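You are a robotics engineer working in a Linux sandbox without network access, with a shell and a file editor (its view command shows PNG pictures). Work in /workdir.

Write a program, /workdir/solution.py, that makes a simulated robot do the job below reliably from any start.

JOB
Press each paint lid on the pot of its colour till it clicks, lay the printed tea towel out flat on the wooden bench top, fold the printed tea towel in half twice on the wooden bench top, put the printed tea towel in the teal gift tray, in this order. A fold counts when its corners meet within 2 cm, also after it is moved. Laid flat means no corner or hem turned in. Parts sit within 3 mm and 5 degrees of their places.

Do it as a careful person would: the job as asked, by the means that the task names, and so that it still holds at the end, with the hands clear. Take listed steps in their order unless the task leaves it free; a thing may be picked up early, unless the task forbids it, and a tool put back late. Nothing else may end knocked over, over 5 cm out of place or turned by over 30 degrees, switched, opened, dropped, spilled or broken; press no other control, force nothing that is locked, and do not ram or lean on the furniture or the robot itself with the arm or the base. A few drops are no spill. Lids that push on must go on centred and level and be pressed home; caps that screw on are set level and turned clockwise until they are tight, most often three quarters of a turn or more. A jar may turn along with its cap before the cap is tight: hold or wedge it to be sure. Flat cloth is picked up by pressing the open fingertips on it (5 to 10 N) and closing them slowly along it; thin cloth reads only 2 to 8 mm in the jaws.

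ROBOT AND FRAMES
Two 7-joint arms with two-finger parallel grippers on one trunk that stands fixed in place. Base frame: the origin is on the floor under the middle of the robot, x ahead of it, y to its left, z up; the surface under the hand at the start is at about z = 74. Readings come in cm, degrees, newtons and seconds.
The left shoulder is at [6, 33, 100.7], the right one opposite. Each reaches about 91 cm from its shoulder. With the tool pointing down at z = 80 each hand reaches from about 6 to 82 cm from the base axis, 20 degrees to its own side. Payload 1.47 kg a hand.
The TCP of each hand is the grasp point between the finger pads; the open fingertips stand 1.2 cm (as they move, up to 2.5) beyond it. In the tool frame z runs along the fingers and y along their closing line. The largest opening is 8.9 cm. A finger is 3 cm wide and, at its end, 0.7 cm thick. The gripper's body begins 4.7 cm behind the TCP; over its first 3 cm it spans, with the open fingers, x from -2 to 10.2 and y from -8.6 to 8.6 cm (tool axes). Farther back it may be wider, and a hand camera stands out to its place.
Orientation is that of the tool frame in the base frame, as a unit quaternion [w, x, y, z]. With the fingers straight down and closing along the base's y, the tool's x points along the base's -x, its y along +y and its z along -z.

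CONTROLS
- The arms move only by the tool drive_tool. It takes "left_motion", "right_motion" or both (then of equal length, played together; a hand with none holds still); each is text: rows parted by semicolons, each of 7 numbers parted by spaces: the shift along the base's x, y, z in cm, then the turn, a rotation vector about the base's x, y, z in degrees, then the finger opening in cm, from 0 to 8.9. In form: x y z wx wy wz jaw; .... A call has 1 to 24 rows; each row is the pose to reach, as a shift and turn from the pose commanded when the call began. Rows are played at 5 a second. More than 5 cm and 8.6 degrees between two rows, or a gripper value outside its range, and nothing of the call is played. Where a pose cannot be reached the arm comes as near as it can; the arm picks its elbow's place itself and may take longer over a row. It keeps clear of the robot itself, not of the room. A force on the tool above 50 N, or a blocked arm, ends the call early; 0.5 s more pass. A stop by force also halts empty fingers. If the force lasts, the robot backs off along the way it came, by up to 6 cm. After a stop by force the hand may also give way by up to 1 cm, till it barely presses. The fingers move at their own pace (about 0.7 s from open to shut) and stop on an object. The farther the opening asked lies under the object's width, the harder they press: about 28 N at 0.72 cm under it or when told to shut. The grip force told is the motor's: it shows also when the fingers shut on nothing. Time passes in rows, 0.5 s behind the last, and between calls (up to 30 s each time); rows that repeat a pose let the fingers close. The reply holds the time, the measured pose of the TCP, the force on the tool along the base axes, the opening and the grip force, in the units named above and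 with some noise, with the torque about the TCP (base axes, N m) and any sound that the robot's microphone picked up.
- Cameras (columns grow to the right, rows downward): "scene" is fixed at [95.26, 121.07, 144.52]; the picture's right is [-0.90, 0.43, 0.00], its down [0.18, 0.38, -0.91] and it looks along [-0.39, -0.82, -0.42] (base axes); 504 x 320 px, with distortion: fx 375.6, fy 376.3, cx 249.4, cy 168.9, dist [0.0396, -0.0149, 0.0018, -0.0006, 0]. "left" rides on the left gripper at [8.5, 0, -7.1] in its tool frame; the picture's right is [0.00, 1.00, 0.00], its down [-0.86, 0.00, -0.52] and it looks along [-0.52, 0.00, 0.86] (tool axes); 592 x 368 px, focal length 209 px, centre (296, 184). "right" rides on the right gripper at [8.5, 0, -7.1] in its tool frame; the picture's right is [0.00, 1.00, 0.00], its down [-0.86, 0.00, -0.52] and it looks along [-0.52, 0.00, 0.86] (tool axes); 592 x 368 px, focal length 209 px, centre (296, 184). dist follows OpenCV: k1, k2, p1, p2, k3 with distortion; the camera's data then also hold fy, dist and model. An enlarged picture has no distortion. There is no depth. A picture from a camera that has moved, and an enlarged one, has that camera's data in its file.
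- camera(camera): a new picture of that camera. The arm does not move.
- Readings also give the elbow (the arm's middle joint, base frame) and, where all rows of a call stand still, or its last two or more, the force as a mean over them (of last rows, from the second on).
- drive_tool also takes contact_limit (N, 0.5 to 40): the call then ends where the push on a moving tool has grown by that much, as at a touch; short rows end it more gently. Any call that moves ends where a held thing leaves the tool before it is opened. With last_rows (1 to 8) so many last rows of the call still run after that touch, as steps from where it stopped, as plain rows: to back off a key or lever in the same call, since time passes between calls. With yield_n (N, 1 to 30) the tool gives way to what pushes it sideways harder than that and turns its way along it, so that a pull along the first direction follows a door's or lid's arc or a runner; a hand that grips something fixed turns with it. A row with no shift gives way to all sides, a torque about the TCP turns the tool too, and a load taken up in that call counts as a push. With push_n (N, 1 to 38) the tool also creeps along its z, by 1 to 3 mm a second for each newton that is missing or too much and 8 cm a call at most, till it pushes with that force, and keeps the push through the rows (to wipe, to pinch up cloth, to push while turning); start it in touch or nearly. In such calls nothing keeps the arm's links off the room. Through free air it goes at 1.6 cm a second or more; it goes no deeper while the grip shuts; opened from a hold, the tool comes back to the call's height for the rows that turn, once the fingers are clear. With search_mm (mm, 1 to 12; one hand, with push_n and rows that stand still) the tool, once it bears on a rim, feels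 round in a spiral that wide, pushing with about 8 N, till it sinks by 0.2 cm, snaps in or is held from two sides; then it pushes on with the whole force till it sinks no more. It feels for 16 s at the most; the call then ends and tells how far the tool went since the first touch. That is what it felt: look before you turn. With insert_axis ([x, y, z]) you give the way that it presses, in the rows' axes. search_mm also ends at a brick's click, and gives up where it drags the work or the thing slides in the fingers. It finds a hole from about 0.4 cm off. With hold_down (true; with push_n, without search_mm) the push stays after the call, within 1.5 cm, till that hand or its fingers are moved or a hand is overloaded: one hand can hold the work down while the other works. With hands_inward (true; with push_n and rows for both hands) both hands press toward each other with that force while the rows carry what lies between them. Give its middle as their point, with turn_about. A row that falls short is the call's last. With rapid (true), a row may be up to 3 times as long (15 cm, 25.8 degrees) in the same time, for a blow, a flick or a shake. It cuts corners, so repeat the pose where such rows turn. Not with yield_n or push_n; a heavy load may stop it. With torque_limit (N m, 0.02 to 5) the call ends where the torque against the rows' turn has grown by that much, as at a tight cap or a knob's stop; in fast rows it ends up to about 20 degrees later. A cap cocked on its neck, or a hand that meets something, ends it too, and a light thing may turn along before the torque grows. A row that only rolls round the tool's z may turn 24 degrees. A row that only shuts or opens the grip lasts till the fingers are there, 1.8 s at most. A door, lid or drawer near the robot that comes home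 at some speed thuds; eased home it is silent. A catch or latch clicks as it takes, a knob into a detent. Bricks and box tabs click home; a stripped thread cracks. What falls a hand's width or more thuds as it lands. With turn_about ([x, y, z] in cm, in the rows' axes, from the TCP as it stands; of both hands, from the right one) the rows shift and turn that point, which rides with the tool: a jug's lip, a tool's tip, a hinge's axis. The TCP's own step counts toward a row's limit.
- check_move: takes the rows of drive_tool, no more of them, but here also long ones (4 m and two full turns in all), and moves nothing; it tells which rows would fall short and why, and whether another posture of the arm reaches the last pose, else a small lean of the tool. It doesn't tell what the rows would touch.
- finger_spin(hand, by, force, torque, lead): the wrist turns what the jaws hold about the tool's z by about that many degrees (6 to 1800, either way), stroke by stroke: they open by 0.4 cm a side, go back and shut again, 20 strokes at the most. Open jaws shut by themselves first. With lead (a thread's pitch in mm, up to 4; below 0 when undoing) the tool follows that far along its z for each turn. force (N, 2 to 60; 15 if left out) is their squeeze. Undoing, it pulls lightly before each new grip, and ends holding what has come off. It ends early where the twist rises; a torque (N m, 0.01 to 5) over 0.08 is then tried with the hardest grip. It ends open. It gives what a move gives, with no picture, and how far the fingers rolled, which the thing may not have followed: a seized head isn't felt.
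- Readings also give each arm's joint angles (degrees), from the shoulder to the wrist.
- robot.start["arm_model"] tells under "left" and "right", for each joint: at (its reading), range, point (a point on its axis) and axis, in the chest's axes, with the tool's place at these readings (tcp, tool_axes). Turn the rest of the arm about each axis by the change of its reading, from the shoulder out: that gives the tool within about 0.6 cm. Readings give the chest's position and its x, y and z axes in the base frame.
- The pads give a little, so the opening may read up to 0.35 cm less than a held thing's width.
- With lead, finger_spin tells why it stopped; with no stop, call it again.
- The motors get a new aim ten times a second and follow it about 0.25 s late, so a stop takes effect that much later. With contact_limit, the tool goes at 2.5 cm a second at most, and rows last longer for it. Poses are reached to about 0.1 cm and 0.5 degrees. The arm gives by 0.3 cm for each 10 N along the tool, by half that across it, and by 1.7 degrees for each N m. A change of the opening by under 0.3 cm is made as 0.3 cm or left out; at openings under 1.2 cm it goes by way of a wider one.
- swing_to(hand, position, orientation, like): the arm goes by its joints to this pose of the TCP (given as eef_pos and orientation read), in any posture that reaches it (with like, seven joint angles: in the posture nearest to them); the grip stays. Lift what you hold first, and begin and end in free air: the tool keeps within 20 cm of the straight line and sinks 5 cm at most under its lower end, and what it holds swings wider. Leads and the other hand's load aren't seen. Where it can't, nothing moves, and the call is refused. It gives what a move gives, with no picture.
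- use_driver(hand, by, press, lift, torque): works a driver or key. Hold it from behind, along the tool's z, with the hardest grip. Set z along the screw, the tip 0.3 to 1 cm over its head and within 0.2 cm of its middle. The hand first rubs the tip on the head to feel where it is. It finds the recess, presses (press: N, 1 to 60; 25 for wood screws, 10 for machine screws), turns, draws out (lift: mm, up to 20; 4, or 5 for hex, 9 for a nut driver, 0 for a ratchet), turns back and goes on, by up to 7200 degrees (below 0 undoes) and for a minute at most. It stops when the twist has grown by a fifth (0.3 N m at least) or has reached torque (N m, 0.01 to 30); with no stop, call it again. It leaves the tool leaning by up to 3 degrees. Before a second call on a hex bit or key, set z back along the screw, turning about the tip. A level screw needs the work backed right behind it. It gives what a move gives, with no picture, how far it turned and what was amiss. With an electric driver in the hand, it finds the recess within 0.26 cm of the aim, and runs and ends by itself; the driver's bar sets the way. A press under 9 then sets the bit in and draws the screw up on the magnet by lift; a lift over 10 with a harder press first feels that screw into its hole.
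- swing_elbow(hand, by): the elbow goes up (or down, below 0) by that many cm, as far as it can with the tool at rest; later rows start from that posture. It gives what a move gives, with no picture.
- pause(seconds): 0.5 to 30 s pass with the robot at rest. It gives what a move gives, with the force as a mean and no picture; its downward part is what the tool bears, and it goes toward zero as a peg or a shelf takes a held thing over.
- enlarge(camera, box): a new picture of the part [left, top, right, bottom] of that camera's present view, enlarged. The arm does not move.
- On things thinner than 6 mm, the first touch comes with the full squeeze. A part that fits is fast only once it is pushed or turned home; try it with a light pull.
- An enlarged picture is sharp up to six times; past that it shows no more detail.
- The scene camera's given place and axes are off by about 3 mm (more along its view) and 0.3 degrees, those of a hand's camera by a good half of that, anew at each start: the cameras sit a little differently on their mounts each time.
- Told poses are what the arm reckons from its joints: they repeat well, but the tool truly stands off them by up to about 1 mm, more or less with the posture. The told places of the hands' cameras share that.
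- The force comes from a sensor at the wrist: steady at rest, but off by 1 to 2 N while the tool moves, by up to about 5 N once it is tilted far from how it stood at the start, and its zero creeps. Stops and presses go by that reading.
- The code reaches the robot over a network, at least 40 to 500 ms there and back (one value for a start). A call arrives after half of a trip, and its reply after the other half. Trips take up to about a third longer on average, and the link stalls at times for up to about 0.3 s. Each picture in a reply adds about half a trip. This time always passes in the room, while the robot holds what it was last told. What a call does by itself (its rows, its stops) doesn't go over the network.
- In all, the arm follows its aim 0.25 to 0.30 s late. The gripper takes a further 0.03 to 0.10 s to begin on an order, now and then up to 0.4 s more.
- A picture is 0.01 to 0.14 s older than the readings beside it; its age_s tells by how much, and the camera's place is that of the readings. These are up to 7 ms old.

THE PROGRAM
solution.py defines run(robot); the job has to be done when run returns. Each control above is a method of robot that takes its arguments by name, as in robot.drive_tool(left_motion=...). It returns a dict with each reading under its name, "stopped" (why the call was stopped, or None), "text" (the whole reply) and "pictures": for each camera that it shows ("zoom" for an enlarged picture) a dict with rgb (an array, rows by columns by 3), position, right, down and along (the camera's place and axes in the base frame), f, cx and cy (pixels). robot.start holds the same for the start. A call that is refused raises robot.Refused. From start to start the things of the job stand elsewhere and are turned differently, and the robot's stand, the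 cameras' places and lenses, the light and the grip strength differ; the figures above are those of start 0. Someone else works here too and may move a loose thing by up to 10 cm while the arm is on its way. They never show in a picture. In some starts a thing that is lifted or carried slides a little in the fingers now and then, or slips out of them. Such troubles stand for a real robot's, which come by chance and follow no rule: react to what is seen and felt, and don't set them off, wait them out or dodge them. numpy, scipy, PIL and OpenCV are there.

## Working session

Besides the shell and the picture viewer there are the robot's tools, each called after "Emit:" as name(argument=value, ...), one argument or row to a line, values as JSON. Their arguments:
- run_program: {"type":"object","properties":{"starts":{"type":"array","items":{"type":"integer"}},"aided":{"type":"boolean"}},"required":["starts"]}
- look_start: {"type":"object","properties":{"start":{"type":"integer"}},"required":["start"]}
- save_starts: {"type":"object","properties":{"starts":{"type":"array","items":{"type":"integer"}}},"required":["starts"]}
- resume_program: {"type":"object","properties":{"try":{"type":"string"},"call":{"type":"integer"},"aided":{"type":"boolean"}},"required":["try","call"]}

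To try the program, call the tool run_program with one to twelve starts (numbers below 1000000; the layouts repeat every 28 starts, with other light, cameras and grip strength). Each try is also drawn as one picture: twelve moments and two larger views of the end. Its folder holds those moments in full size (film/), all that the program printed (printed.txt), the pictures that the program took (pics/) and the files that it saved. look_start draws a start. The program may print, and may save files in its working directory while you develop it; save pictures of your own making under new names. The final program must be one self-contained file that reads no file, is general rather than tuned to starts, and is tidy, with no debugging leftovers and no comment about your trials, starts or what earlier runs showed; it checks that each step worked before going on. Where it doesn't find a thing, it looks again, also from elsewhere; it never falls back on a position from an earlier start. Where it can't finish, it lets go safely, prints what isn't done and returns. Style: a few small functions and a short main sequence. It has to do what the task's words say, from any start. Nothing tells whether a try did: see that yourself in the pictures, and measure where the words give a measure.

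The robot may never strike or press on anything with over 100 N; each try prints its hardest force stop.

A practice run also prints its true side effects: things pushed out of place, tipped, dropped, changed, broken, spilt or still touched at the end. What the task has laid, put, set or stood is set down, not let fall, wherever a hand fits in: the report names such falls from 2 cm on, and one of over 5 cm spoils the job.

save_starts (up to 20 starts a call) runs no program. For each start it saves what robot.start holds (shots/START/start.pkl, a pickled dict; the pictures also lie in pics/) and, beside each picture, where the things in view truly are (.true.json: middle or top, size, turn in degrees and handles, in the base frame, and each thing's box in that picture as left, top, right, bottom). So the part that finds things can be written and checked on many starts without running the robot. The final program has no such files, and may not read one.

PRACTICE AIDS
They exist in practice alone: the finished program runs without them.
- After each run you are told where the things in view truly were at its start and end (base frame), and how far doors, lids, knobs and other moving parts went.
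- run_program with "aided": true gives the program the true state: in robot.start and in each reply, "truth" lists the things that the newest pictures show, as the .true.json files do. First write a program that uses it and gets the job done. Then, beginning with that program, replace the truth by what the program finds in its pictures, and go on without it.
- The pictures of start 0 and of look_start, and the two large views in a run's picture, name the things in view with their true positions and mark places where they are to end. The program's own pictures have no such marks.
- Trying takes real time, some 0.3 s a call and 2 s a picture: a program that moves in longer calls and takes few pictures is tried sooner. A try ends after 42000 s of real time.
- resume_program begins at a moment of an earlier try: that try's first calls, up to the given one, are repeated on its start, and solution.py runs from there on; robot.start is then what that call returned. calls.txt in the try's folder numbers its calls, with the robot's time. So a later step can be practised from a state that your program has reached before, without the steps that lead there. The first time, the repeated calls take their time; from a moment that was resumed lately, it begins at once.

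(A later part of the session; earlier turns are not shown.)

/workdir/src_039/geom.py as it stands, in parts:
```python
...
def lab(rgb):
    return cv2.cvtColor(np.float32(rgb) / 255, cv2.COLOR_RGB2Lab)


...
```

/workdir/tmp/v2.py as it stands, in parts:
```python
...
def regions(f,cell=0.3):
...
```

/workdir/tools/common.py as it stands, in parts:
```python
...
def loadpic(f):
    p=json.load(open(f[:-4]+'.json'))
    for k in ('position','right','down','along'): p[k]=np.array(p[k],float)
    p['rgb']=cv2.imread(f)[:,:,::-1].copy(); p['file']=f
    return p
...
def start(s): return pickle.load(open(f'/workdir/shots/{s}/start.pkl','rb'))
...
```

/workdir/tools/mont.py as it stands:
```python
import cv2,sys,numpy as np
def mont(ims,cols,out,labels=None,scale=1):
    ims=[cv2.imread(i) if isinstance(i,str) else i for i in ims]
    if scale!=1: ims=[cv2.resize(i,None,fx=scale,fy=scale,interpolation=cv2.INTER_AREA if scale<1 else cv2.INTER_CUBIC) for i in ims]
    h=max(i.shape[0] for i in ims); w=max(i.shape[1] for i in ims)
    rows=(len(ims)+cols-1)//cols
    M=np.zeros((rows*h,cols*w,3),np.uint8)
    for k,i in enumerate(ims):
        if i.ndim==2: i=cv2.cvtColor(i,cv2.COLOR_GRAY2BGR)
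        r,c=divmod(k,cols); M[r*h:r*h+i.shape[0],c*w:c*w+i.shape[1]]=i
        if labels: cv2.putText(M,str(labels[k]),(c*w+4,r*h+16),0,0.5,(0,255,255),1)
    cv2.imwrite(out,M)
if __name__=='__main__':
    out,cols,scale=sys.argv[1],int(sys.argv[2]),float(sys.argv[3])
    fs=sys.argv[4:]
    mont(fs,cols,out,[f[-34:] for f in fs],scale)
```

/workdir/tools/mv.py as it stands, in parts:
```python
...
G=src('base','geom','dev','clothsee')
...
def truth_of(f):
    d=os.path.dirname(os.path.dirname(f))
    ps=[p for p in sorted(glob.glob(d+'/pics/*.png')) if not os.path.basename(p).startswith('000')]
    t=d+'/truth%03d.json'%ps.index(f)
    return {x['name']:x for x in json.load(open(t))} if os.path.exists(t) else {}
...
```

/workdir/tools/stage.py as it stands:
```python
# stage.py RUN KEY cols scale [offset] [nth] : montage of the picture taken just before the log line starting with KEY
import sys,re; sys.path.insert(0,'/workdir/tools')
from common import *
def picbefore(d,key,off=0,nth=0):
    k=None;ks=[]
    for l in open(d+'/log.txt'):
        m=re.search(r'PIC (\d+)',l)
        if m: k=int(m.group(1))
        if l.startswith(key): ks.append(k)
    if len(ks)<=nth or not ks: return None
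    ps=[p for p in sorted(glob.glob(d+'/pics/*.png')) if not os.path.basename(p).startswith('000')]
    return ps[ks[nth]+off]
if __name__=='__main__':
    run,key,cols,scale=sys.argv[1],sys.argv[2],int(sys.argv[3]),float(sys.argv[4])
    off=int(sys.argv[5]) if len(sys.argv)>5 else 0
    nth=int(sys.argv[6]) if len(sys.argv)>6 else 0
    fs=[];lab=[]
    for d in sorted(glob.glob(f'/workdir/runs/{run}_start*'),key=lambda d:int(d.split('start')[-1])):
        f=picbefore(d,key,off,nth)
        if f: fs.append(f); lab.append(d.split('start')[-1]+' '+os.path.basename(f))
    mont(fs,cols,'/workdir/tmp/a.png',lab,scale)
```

View /workdir/tmp/a.png

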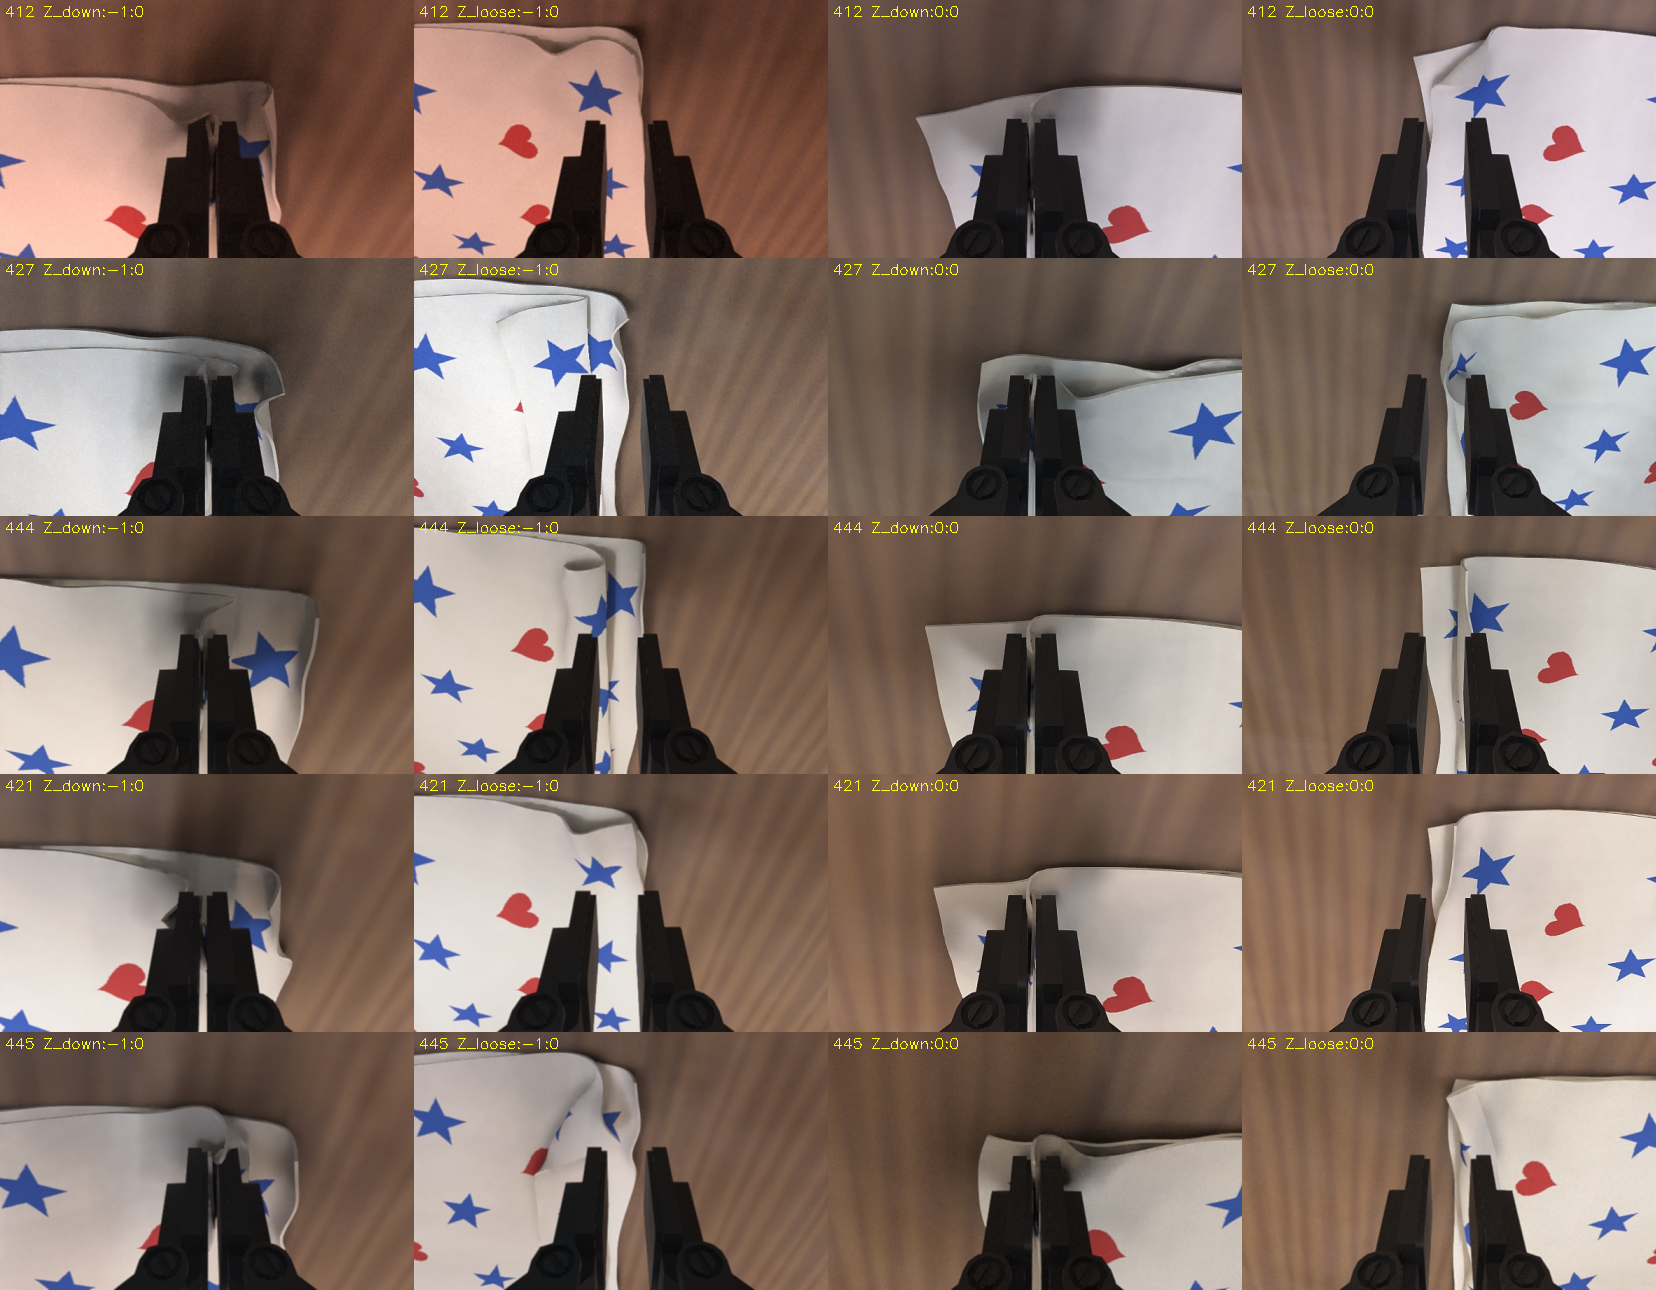

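```bash
cd /workdir; cat > tmp/w1.py <<'E'
import sys; sys.path.insert(0,'/workdir/tools')
from mv import *
ims=[];lab=[]
for s in (421,424,419,447,433,416,445,427):
    d=f'/workdir/runs/039_start{s}'
    f=picbefore(d,'END ',0,1); pic=loadpic(f); T=truth_of(f)
    c=np.array(T['printed tea towel']['own_corners']); t=np.array(T['towel tray']['top'][:2])
    P=G['Plan'](pic,74.9,t-(13,17),t+(13,17),0.06)
    im=np.uint8(P.rgb[:,:,::-1]).copy()
    for p in c: cv2.circle(im,tuple(int(v) for v in ((p[:2]-P.low)/P.cell)[::-1]),4,(255,0,255),1)
    ims.append(im[::-1,::-1].copy()); lab.append(str(s))
mont(ims,3,'/workdir/tmp/a.png',lab,1.0)
E
python tmp/w1.py
```

```text
(no output)
```

View /workdir/tmp/a.png

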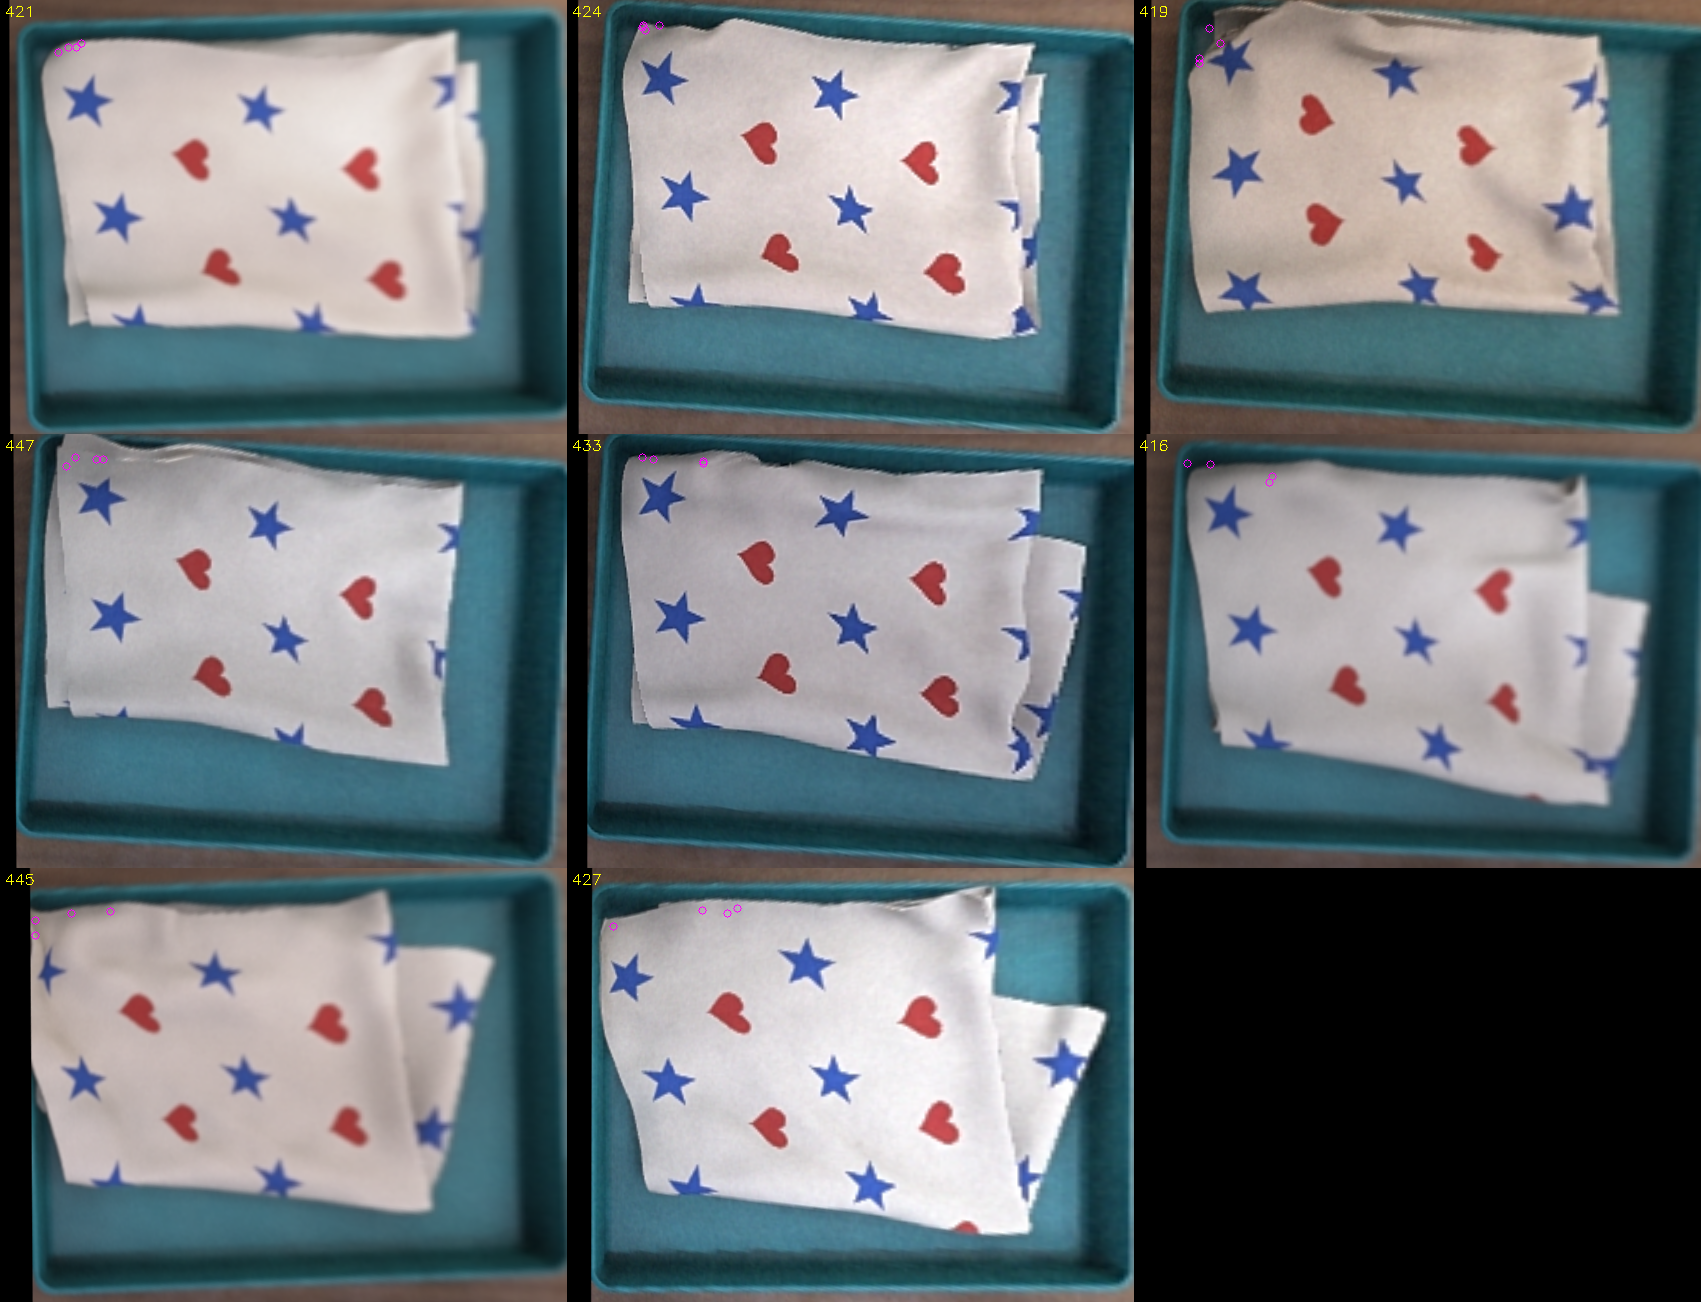

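```bash
cd /workdir; cat tmp/v2.py | head -30; cat > tmp/v7.py <<'E'
import sys; sys.path.insert(0,'/workdir/tools'); sys.path.insert(0,'/workdir/tmp')
from v2 import *
out=[]
for d in sorted(glob.glob('/workdir/runs/039_start*')+glob.glob('/workdir/runs/038_start*')):
    for cam in ('left','right'):
        fs=sorted(glob.glob(d+f'/pics/*_{cam}.png'))
        p0=loadpic(fs[0]); R_,G_,B_=G['shades'](p0['rgb'][358:,240:352]); k=np.array([np.median(R_-G_),np.median(G_-B_)])
        rows=[]
        for f in fs[1:]:
            try: R=regions(f)
            except Exception: continue
            if not R: continue
            pic,P,cl,wd=R
            if cl.sum()<300 or wd.sum()<300: continue
            r,g,b=G['shades'](P.rgb)
            rows.append([np.median((r-g)[wd]),np.median((g-b)[wd]),np.median((r-g)[cl]),np.median((g-b)[cl])])
        a=np.median(rows,0)
        out.append([*(a[:2]-k),*(a[2:]-k)])
        print(d[-3:],cam[0],os.path.basename(fs[0]),'k',k.round(2),'G %.1f'%np.median(G_),'wood-k',(a[:2]-k).round(2),'cloth-k',(a[2:]-k).round(2))
print(np.mean(out,0).round(3),np.std(out,0).round(3))
E
python tmp/v7.py 2>&1 | tail -50
```

```text
import sys; sys.path.insert(0,'/workdir/tools')
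from mv import *
from scipy import ndimage as ndi
def regions(f,cell=0.3):
    T=truth_of(f); tw=T.get('printed tea towel')
    if not tw or tw['top_z']>78 or 'wooden bench top' not in T or 'corners' not in tw: return
    pic=loadpic(f); bx,by,_=T['wooden bench top']['top']
    P=G['Plan'](pic,74.2,(bx-39,by-24),(bx+38,by+22),cell)
    m=np.zeros(P.seen.shape,np.uint8); c=np.array(tw['corners'])[:,:2]
    cv2.fillPoly(m,[np.int32((c-P.low)/cell)[:,::-1].copy()],1)
    r,g,b=G['shades'](P.rgb); ok=P.seen&(r>4.0)
    return pic,P,ok&(ndi.distance_transform_edt(m)*cell>1.5),ok&(ndi.distance_transform_edt(1-m)*cell>4)
if __name__=='__main__':
  for d in sorted(glob.glob('/workdir/runs/038_start*')):
    for cam in ('left','right'):
        rows=[]
        for f in sorted(glob.glob(d+f'/pics/*_{cam}.png'))[1:]:
            R=regions(f)
            if not R: continue
            pic,P,cl,wd=R
            if cl.sum()<300 or wd.sum()<300: continue
            r,g,b=G['shades'](P.rgb); w,bl=G['wood_colour'](pic)
            rows.append([np.median((r-b)[wd]),np.median((r-g)[wd]),np.median(b[wd]),np.median((r-b)[cl]),np.median((r-g)[cl]),np.median(b[cl])-np.median(b[wd]),w-np.median((r-b)[wd]),bl-np.median(b[wd])])
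        a=np.array(rows)
        print(d[-3:],cam[0],len(a),' | '.join('%5.2f %5.2f %5.2f'%tuple(np.percentile(a[:,i],[0,50,100])) for i in range(8)))
365 l 000_left.png k [ 0.03 -0.15] G 4.8 wood-k [0.22 0.32] cloth-k [0.03 0.17]
365 r 000_right.png k [-0.01 -0.17] G 4.8 wood-k [0.22 0.3 ] cloth-k [0.03 0.17]
368 l 000_left.png k [ 0.   -0.14] G 4.9 wood-k [0.22 0.3 ] cloth-k [0.03 0.15]
368 r 000_right.png k [ 0.11 -0.  ] G 4.6 wood-k [0.14 0.18] cloth-k [-0.05  0.04]
371 l 000_left.png k [ 0.05 -0.03] G 4.7 wood-k [0.18 0.19] cloth-k [-0.04  0.04]
371 r 000_right.png k [ 0.06 -0.08] G 4.8 wood-k [0.19 0.24] cloth-k [0.01 0.11]
377 l 000_left.png k [ 0.01 -0.12] G 5.0 wood-k [0.22 0.28] cloth-k [0.02 0.14]
377 r 000_right.png k [ 0.03 -0.11] G 5.0 wood-k [0.2  0.27] cloth-k [-0.    0.13]
384 l 000_left.png k [ 0.02 -0.14] G 4.6 wood-k [0.22 0.31] cloth-k [0.02 0.16]
384 r 000_right.png k [-0.02 -0.14] G 5.1 wood-k [0.21 0.29] cloth-k [0.02 0.16]
388 l 000_left.png k [-0.02 -0.2 ] G 4.9 wood-k [0.22 0.3 ] cloth-k [0.04 0.16]
388 r 000_right.png k [-0.12 -0.23] G 4.9 wood-k [0.22 0.28] cloth-k [0.04 0.16]
389 l 000_left.png k [ 0.09 -0.06] G 4.7 wood-k [0.17 0.25] cloth-k [-0.03  0.08]
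389 r 000_right.png k [ 0.04 -0.13] G 4.9 wood-k [0.22 0.3 ] cloth-k [0.03 0.16]
391 l 000_left.png k [-0.   -0.15] G 4.8 wood-k [0.21 0.29] cloth-k [0.03 0.15]
391 r 000_right.png k [ 0.01 -0.12] G 4.9 wood-k [0.21 0.27] cloth-k [0.03 0.15]
393 l 000_left.png k [ 0.05 -0.07] G 4.7 wood-k [0.2  0.26] cloth-k [0.   0.11]
393 r 000_right.png k [ 0.01 -0.15] G 4.7 wood-k [0.22 0.3 ] cloth-k [0.03 0.16]
396 l 000_left.png k [-0.06 -0.15] G 4.8 wood-k [0.2  0.27] cloth-k [0.02 0.13]
396 r 000_right.png k [ 0.01 -0.13] G 4.8 wood-k [0.22 0.29] cloth-k [0.02 0.15]
399 l 000_left.png k [ 0.   -0.12] G 4.8 wood-k [0.22 0.32] cloth-k [0.02 0.15]
399 r 000_right.png k [ 0.02 -0.1 ] G 4.9 wood-k [0.2  0.26] cloth-k [-0.    0.12]
405 l 000_left.png k [ 0.03 -0.14] G 4.9 wood-k [0.22 0.32] cloth-k [0.03 0.17]
405 r 000_right.png k [ 0.01 -0.15] G 5.1 wood-k [0.21 0.27] cloth-k [0.02 0.14]
412 l 000_left.png k [ 0.24 -0.03] G 4.8 wood-k [0.21 0.28] cloth-k [0.02 0.14]
412 r 000_right.png k [ 0.02 -0.16] G 5.0 wood-k [0.2  0.26] cloth-k [0.02 0.13]
416 l 000_left.png k [-0.   -0.15] G 4.8 wood-k [0.21 0.3 ] cloth-k [0.02 0.15]
416 r 000_right.png k [ 0.03 -0.11] G 5.0 wood-k [0.21 0.28] cloth-k [0.02 0.15]
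417 l 000_left.png k [-0.03 -0.16] G 4.8 wood-k [0.21 0.3 ] cloth-k [0.02 0.16]
417 r 000_right.png k [ 0.03 -0.13] G 4.8 wood-k [0.21 0.3 ] cloth-k [0.02 0.15]
419 l 000_left.png k [ 0.06 -0.07] G 4.8 wood-k [0.22 0.31] cloth-k [0.01 0.14]
419 r 000_right.png k [ 0.02 -0.08] G 4.9 wood-k [0.22 0.31] cloth-k [0.01 0.15]
421 l 000_left.png k [ 0.02 -0.09] G 4.7 wood-k [0.22 0.28] cloth-k [0.01 0.13]
421 r 000_right.png k [ 0.03 -0.1 ] G 5.0 wood-k [0.22 0.28] cloth-k [0.01 0.14]
424 l 000_left.png k [ 0.01 -0.13] G 4.9 wood-k [0.22 0.3 ] cloth-k [0.03 0.16]
424 r 000_right.png k [ 0.06 -0.07] G 4.6 wood-k [0.16 0.19] cloth-k [-0.03  0.07]
427 l 000_left.png k [-0.02 -0.15] G 5.1 wood-k [0.21 0.3 ] cloth-k [0.03 0.16]
427 r 000_right.png k [-0.04 -0.15] G 4.7 wood-k [0.2  0.27] cloth-k [0.02 0.14]
433 l 000_left.png k [ 0.06 -0.07] G 4.7 wood-k [0.15 0.19] cloth-k [-0.05  0.06]
433 r 000_right.png k [-0.01 -0.16] G 5.3 wood-k [0.21 0.27] cloth-k [0.01 0.15]
440 l 000_left.png k [ 0.11 -0.07] G 4.9 wood-k [0.22 0.3 ] cloth-k [0.03 0.16]
440 r 000_right.png k [ 0.1  -0.09] G 4.8 wood-k [0.22 0.29] cloth-k [0.03 0.16]
444 l 000_left.png k [ 0.03 -0.1 ] G 5.0 wood-k [0.22 0.31] cloth-k [0.02 0.16]
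444 r 000_right.png k [ 0.01 -0.11] G 5.1 wood-k [0.2  0.28] cloth-k [0.01 0.14]
445 l 000_left.png k [ 0.03 -0.13] G 4.8 wood-k [0.22 0.3 ] cloth-k [0.02 0.15]
445 r 000_right.png k [ 0.03 -0.1 ] G 4.7 wood-k [0.22 0.32] cloth-k [0.02 0.15]
447 l 000_left.png k [-0.03 -0.15] G 4.9 wood-k [0.22 0.28] cloth-k [0.04 0.15]
447 r 000_right.png k [-0.   -0.12] G 4.9 wood-k [0.22 0.27] cloth-k [0.04 0.14]
[0.208 0.28  0.016 0.138] [0.019 0.033 0.021 0.031]
```

```bash
cd /workdir; cat > tmp/v8.py <<'E'
import sys; sys.path.insert(0,'/workdir/tools'); sys.path.insert(0,'/workdir/tmp')
from v2 import *
import pickle
out=[]
def est(p0):
    P=G['Plan'](p0,74,(35,-50),(85,25),0.5); r,g,b=G['shades'](P.rgb); ok=P.seen&(r>4.3)&(r>g)
    return np.array([np.median((r-g)[ok]),np.median((g-b)[ok])])
for d in sorted(glob.glob('/workdir/runs/039_start*')+glob.glob('/workdir/runs/038_start*')):
    for cam in ('left','right'):
        fs=sorted(glob.glob(d+f'/pics/*_{cam}.png'))
        k=est(loadpic(fs[0]))
        rows=[]
        for f in fs[1:]:
            try: R=regions(f)
            except Exception: continue
            if not R: continue
            pic,P,cl,wd=R
            if cl.sum()<300 or wd.sum()<300: continue
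            r,g,b=G['shades'](P.rgb)
            rows.append([np.median((r-g)[wd]),np.median((g-b)[wd]),np.median((r-g)[cl]),np.median((g-b)[cl])])
        a=np.median(rows,0)
        out.append([*(a[:2]-k),*(a[2:]-k),*k])
out=np.array(out)
print(np.mean(out,0).round(3),np.std(out,0).round(3),out.min(0).round(2),out.max(0).round(2),sep='\n')
ks=[]
for f in glob.glob('/workdir/shots/*/start.pkl'):
    s=pickle.load(open(f,'rb'))
    for cam in ('left','right'):
        R_,G_,B_=G['shades'](s['pictures'][cam]['rgb'][358:,240:352]); k=np.array([np.median(R_-G_),np.median(G_-B_)])
        ks.append([*est(s['pictures'][cam]),*(est(s['pictures'][cam])-k)])
print(len(ks),np.percentile(ks,[0,2,50,98,100],axis=0).round(2))
E
python tmp/v8.py 2>&1 | tail -50
```

```text
[-0.001 -0.013 -0.193 -0.155  0.232  0.174]
[0.004 0.009 0.009 0.008 0.049 0.036]
[-0.01 -0.03 -0.21 -0.17  0.11  0.08]
[ 0.01  0.01 -0.17 -0.14  0.45  0.26]
56 [[0.15 0.1  0.15 0.21]
 [0.17 0.11 0.16 0.22]
 [0.23 0.18 0.21 0.3 ]
 [0.28 0.23 0.23 0.33]
 [0.29 0.23 0.23 0.33]]
```

```bash
cd /workdir; grep -n "would meet" runs/039_start417/log.txt | cut -c1-420 | head; grep -n -B8 -A6 "would meet" runs/039_start417/log.txt | head -40 | cut -c1-330; ls runs/039_start417; cat tools/common.py; ls runs/039_start417/pics | head -8; cat runs/039_start417/pics/*zoom.json | head -c 600
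```

```text
271:#193 [1475] t=379.2  l n=4 [36.26, 12.12, 83.46, 272.51, 0.16, 0.0] F[-0.3, 0.5, 0.3] w4.24 j7=72 | r n=4 [36.7, -19.28, 81.81, 92.11, 0.65, 0.01] F[0.4, 0.2, 0.4] w4.24 j7=110 |   ["left hand out of reach, approached as far as the arm can: row 1 (row 1: the arm would meet the robot's body; short by 1.8 cm and 1.0 degrees)"]
274:#196 [1477] t=381.8  l n=3 [36.15, 12.08, 83.37, 272.51, 0.16, 0.0] F[0.0, -0.1, 0.1] w4.24 j7=72 | r n=3 [35.71, -19.3, 79.55, 92.11, 1.86, 0.12] F[0.3, 0.3, 0.5] w4.24 j7=111 |   ["left hand out of reach, approached as far as the arm can: row 1 (row 1: the arm would meet the robot's body; short by 4.1 cm and 2.0 degrees)"]
277:#199 [1479] t=384.3  l n=3 [36.15, 12.1, 83.15, 272.51, 0.16, 0.0] F[0.2, 0.1, 0.4] w4.24 j7=72 | r n=3 [35.8, -19.24, 79.52, 91.62, 1.78, 0.19] F[0.6, 0.0, 0.6] w4.24 j7=112 |   ["left hand out of reach, approached as far as the arm can: row 1 (row 1: the arm would meet the robot's body; short by 3.9 cm and 2.0 degrees)"]
280:#202 [1480] t=386.9  l n=3 [36.14, 12.09, 83.15, 272.51, 0.16, 0.0] F[-0.2, -0.1, 0.2] w4.24 j7=72 | r n=3 [35.8, -19.25, 79.52, 91.62, 1.86, 0.11] F[0.3, 0.1, 0.4] w4.24 j7=112 |   ["left hand out of reach, approached as far as the arm can: row 1 (row 1: the arm would meet the robot's body; short by 3.9 cm and 2.0 degrees)"]
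263-#188 [1471] PIC 33 left [[83.0, 15.7, 74.1], [84.1, -18.7, 74.1], [35.2, -21.1, 74.1], [34.2, 13.2, 75.2]] 1.0 75.3
264-TRAYSEEN [44.98, 37.56] [22.33, 29.61] 1.65 [44.9, 37.5, 74.4] -88.0
265-#189 [1471] PIC 34 right [[83.0, 15.7, 74.1], [84.1, -18.7, 74.1], [35.2, -21.1, 74.1], [34.2, 13.2, 75.2]] 1.0 75.3
266-VIEW_flat 4 True 90 1.06 TW (83.0 15.7 0.1) (84.1 -18.7 0.1) (35.2 -21.1 0.1) (34.2 13.2 1.2) xy 60.3 xyz 60.3 open 1.0 top 1.3 [([33.6, 14.0], np.float64(0.0)), ([83.5, 16.0], np.float64(0.0)), ([84.5, -18.5], np.float64(0.0)), ([33.1, -20.1], np.float64(0.45))]
267-#190 [1474] t=377.6  l n=12 [36.5, 12.11, 84.07, 272.51, 0.08, 0.24] F[-0.3, 0.2, 0.2] w8.83 j7=72 | r n=12 [37.74, -19.39, 84.17, 91.94, -0.16, -0.0] F[0.1, 0.1, 0.5] w8.83 j7=109 |   
268-#191 [1474] PIC 35 left [[83.0, 15.7, 74.1], [84.1, -18.7, 74.1], [35.2, -21.1, 74.1], [34.2, 13.2, 75.2]] 1.0 75.3
269-#192 [1474] PIC 36 right [[83.0, 15.7, 74.1], [84.1, -18.7, 74.1], [35.2, -21.1, 74.1], [34.2, 13.2, 75.2]] 1.0 75.3
270-ENDS 1 0 [33.83, 13.63] [34.93, -21.19] TW (83.0 15.7 0.1) (84.1 -18.7 0.1) (35.2 -21.1 0.1) (34.2 13.2 1.2) xy 60.3 xyz 60.3 open 1.0 top 1.3
271:#193 [1475] t=379.2  l n=4 [36.26, 12.12, 83.46, 272.51, 0.16, 0.0] F[-0.3, 0.5, 0.3] w4.24 j7=72 | r n=4 [36.7, -19.28, 81.81, 92.11, 0.65, 0.01] F[0.4, 0.2, 0.4] w4.24 j7=110 |   ["left hand out of reach, approached as far as the arm can: row 1 (row 1: the arm would meet the robot's body; short by 1.8 cm and 1.0 degrees)"]
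272-#194 [1476] t=380.1 swing_elbow l n=1 [36.26, 12.12, 83.46, 272.51, 0.16, 0.0] F[0.0, 0.3, 0.2] w4.24 j7=72 | {'hand': 'left', 'by': 15}  ['left hand out of reach, approached as far as the arm can: row 1']
273-#195 [1476] t=380.9 swing_elbow r n=1 [36.7, -19.28, 81.82, 92.11, 0.65, 0.01] F[0.4, 0.3, 0.5] w4.24 j7=110 | {'hand': 'right', 'by': 15}  ['right hand out of reach, approached as far as the arm can: row 1']
274:#196 [1477] t=381.8  l n=3 [36.15, 12.08, 83.37, 272.51, 0.16, 0.0] F[0.0, -0.1, 0.1] w4.24 j7=72 | r n=3 [35.71, -19.3, 79.55, 92.11, 1.86, 0.12] F[0.3, 0.3, 0.5] w4.24 j7=111 |   ["left hand out of reach, approached as far as the arm can: row 1 (row 1: the arm would meet the robot's body; short by 4.1 cm and 2.0 degrees)"]
275-#197 [1478] t=382.6 swing_elbow l n=1 [36.16, 12.07, 83.37, 272.51, 0.16, 0.0] F[-0.3, 0.1, -0.1] w4.24 j7=72 | {'hand': 'left', 'by': 15}  ['left hand out of reach, approached as far as the arm can: row 1']
276-#198 [1478] t=383.5 swing_elbow r n=1 [35.7, -19.31, 79.56, 92.11, 1.86, 0.12] F[0.3, 0.3, 0.5] w4.24 j7=111 | {'hand': 'right', 'by': 15}  ['right hand out of reach, approached as far as the arm can: row 1']
277:#199 [1479] t=384.3  l n=3 [36.15, 12.1, 83.15, 272.51, 0.16, 0.0] F[0.2, 0.1, 0.4] w4.24 j7=72 | r n=3 [35.8, -19.24, 79.52, 91.62, 1.78, 0.19] F[0.6, 0.0, 0.6] w4.24 j7=112 |   ["left hand out of reach, approached as far as the arm can: row 1 (row 1: the arm would meet the robot's body; short by 3.9 cm and 2.0 degrees)"]
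278-#200 [1479] t=385.2 swing_elbow l n=1 [36.15, 12.09, 83.15, 272.51, 0.16, 0.0] F[0.0, -0.2, 0.3] w4.24 j7=72 | {'hand': 'left', 'by': 15}  ['left hand out of reach, approached as far as the arm can: row 1']
279-#201 [1480] t=386.1 swing_elbow r n=1 [35.8, -19.25, 79.52, 91.62, 1.86, 0.11] F[0.4, 0.0, 0.3] w4.24 j7=112 | {'hand': 'right', 'by': 15}  ['right hand out of reach, approached as far as the arm can: row 1']
280:#202 [1480] t=386.9  l n=3 [36.14, 12.09, 83.15, 272.51, 0.16, 0.0] F[-0.2, -0.1, 0.2] w4.24 j7=72 | r n=3 [35.8, -19.25, 79.52, 91.62, 1.86, 0.11] F[0.3, 0.1, 0.4] w4.24 j7=112 |   ["left hand out of reach, approached as far as the arm can: row 1 (row 1: the arm would meet the robot's body; short by 3.9 cm and 2.0 degrees)"
281-SETBACK a hand fell short ['fold_along', 'turn_over', 'take_edge', 'close_on', 'stroke', 'carry']
282-#203 [1481] t=387.8 swing_elbow l n=1 [36.15, 12.09, 83.15, 272.51, 0.16, 0.0] F[0.0, 0.0, 0.0] w4.24 j7=72 | {'hand': 'left', 'by': 15}  ['left hand out of reach, approached as far as the arm can: row 1']
283-#204 [1481] t=388.7 swing_elbow r n=1 [35.8, -19.25, 79.52, 91.62, 1.86, 0.11] F[0.3, -0.1, 0.4] w4.24 j7=112 | {'hand': 'right', 'by': 15}  ['right hand out of reach, approached as far as the arm can: row 1']
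284-#205 [1482] t=390.0  l n=1 [36.14, 12.09, 83.15, 271.94, 0.16, 0.0] F[0.0, -0.1, 0.1] w3.92 j7=72 | r n=1 [35.8, -19.25, 79.52, 91.62, 1.86, 0.11] F[0.3, 0.1, 0.4] w3.92 j7=112 |   
285-#206 [1483] t=391.6  l n=5 [36.1, 22.14, 87.95, 271.94, 0.09, -0.24] F[-0.4, 0.2, -0.1] w3.92 j7=56 |   
286-#207 [1484] t=393.2  r n=5 [35.75, -29.39, 87.96, 91.62, 1.78, 0.19] F[0.0, 0.3, 0.0] w3.92 j7=96 |   
calls.txt
film
film.png
log.txt
pics
printed.txt
solution.py
truth000.json
truth001.json
truth002.json
truth003.json
truth004.json
truth005.json
truth006.json
truth007.json
truth008.json
truth009.json
truth010.json
truth011.json
truth012.json
truth013.json
truth014.json
truth015.json
truth016.json
truth017.json
truth018.json
truth019.json
truth020.json
truth021.json
truth022.json
truth023.json
truth024.json
truth025.json
truth026.json
truth027.json
truth028.json
truth029.json
truth030.json
truth031.json
truth032.json
truth033.json
truth034.json
truth035.json
truth036.json
import sys,json,glob,os,pickle,cv2,numpy as np
sys.path.insert(0,'/workdir/tools')
from mont import mont
def loadpic(f):
    p=json.load(open(f[:-4]+'.json'))
    for k in ('position','right','down','along'): p[k]=np.array(p[k],float)
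    p['rgb']=cv2.imread(f)[:,:,::-1].copy(); p['file']=f
    return p
def runpics(r):
    return [loadpic(f) for f in sorted(glob.glob(f'/workdir/runs/{r}/pics/*.png')) if not os.path.basename(f).startswith('000')]
def start(s): return pickle.load(open(f'/workdir/shots/{s}/start.pkl','rb'))
def truth(s): return {t['name']:t for t in json.load(open(f'/workdir/shots/{s%28}/pics/000_scene.true.json'))['things']}
def src(*names):
    g={}
    exec(''.join(open(f'/workdir/src/{n}.py').read() for n in names),g)
    return g
000_left.json
000_left.png
000_right.json
000_right.png
000_scene.json
000_scene.png
003_left.json
003_left.png
{"position": [49.9, 0.27, 86.2], "right": [0.689, -0.7247, 0.0049], "down": [-0.6236, -0.5894, 0.5135], "along": [-0.3693, -0.3569, -0.8581], "f": 475.0, "cx": 296.0, "cy": 122.7, "age_s": 0.035}{"position": [72.97, 19.5, 89.84], "right": [0.1577, -0.9861, -0.0524], "down": [-0.9838, -0.1523, -0.0943], "along": [0.085, 0.0665, -0.9942], "f": 475.0, "cx": 296.0, "cy": 122.7, "age_s": 0.034}{"position": [72.89, 1.51, 86.18], "right": [-0.3734, -0.9277, -0.0023], "down": [-0.794, 0.3183, 0.5178], "along": [-0.4797, 0.1951, -0.8554], "f": 475.0, "cx": 296.0, "cy": 122.7, "age_s": 0.019}{"position"
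```

```bash
cd /workdir; cat tools/ik.py | head -70; grep -l "robot's body" runs/03[4-9]*/log.txt
```

```text
import sys; sys.path.insert(0,'/workdir/tools')
from common import *
from scipy.spatial.transform import Rotation as Rot
from scipy.optimize import least_squares
G=src('base')
S=start(0); M=S['arm_model']
def joints(h): return [dict(at=a,range=r,point=p,axis=x) for a,r,p,x in zip(*(M[h][k] for k in ('at','range','point','axis')))]
def fk(h,q):
    R=np.eye(3); t=np.zeros(3)
    for j,a in zip(joints(h),q):
        r=Rot.from_rotvec(np.array(j['axis'])*(a-j['at']),degrees=True).as_matrix(); p=np.array(j['point'])
        t=t+R@(p-r@p); R=R@r
    return R@np.array(M[h]['tcp'])+t+[0,0,100.73], R@np.array(M[h]['tool_axes']).T
def ik(h,p,q0=None):
    J=joints(h); lo,hi=np.array([j['range'] for j in J]).T
    q0=np.clip(q0 if q0 is not None else [0,0,0,110,0,70,0],lo+1,hi-1); T=G['tcp'](p); Rg=G['rotation'](p).as_matrix()
    def f(q):
        t,R=fk(h,q); return np.r_[t-T,20*Rot.from_matrix(R@Rg.T).as_rotvec(),1e-4*(q-q0)]
    r=least_squares(f,q0,bounds=(lo,hi),max_nfev=60); return r.x,np.linalg.norm(r.fun[:6])
if __name__=='__main__':
    print([j['range'] for j in joints('right')])
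    for z in (74,85,100,115):
        for lean in (0,15,-15):
            print(z,lean,[(r,round(ik('right',G['pose']((6+r,-33),z,180,(lean,0)))[1],1)) for r in (10,13,16,19,22,25,28)])
runs/038_start377/log.txt
runs/039_start417/log.txt
```

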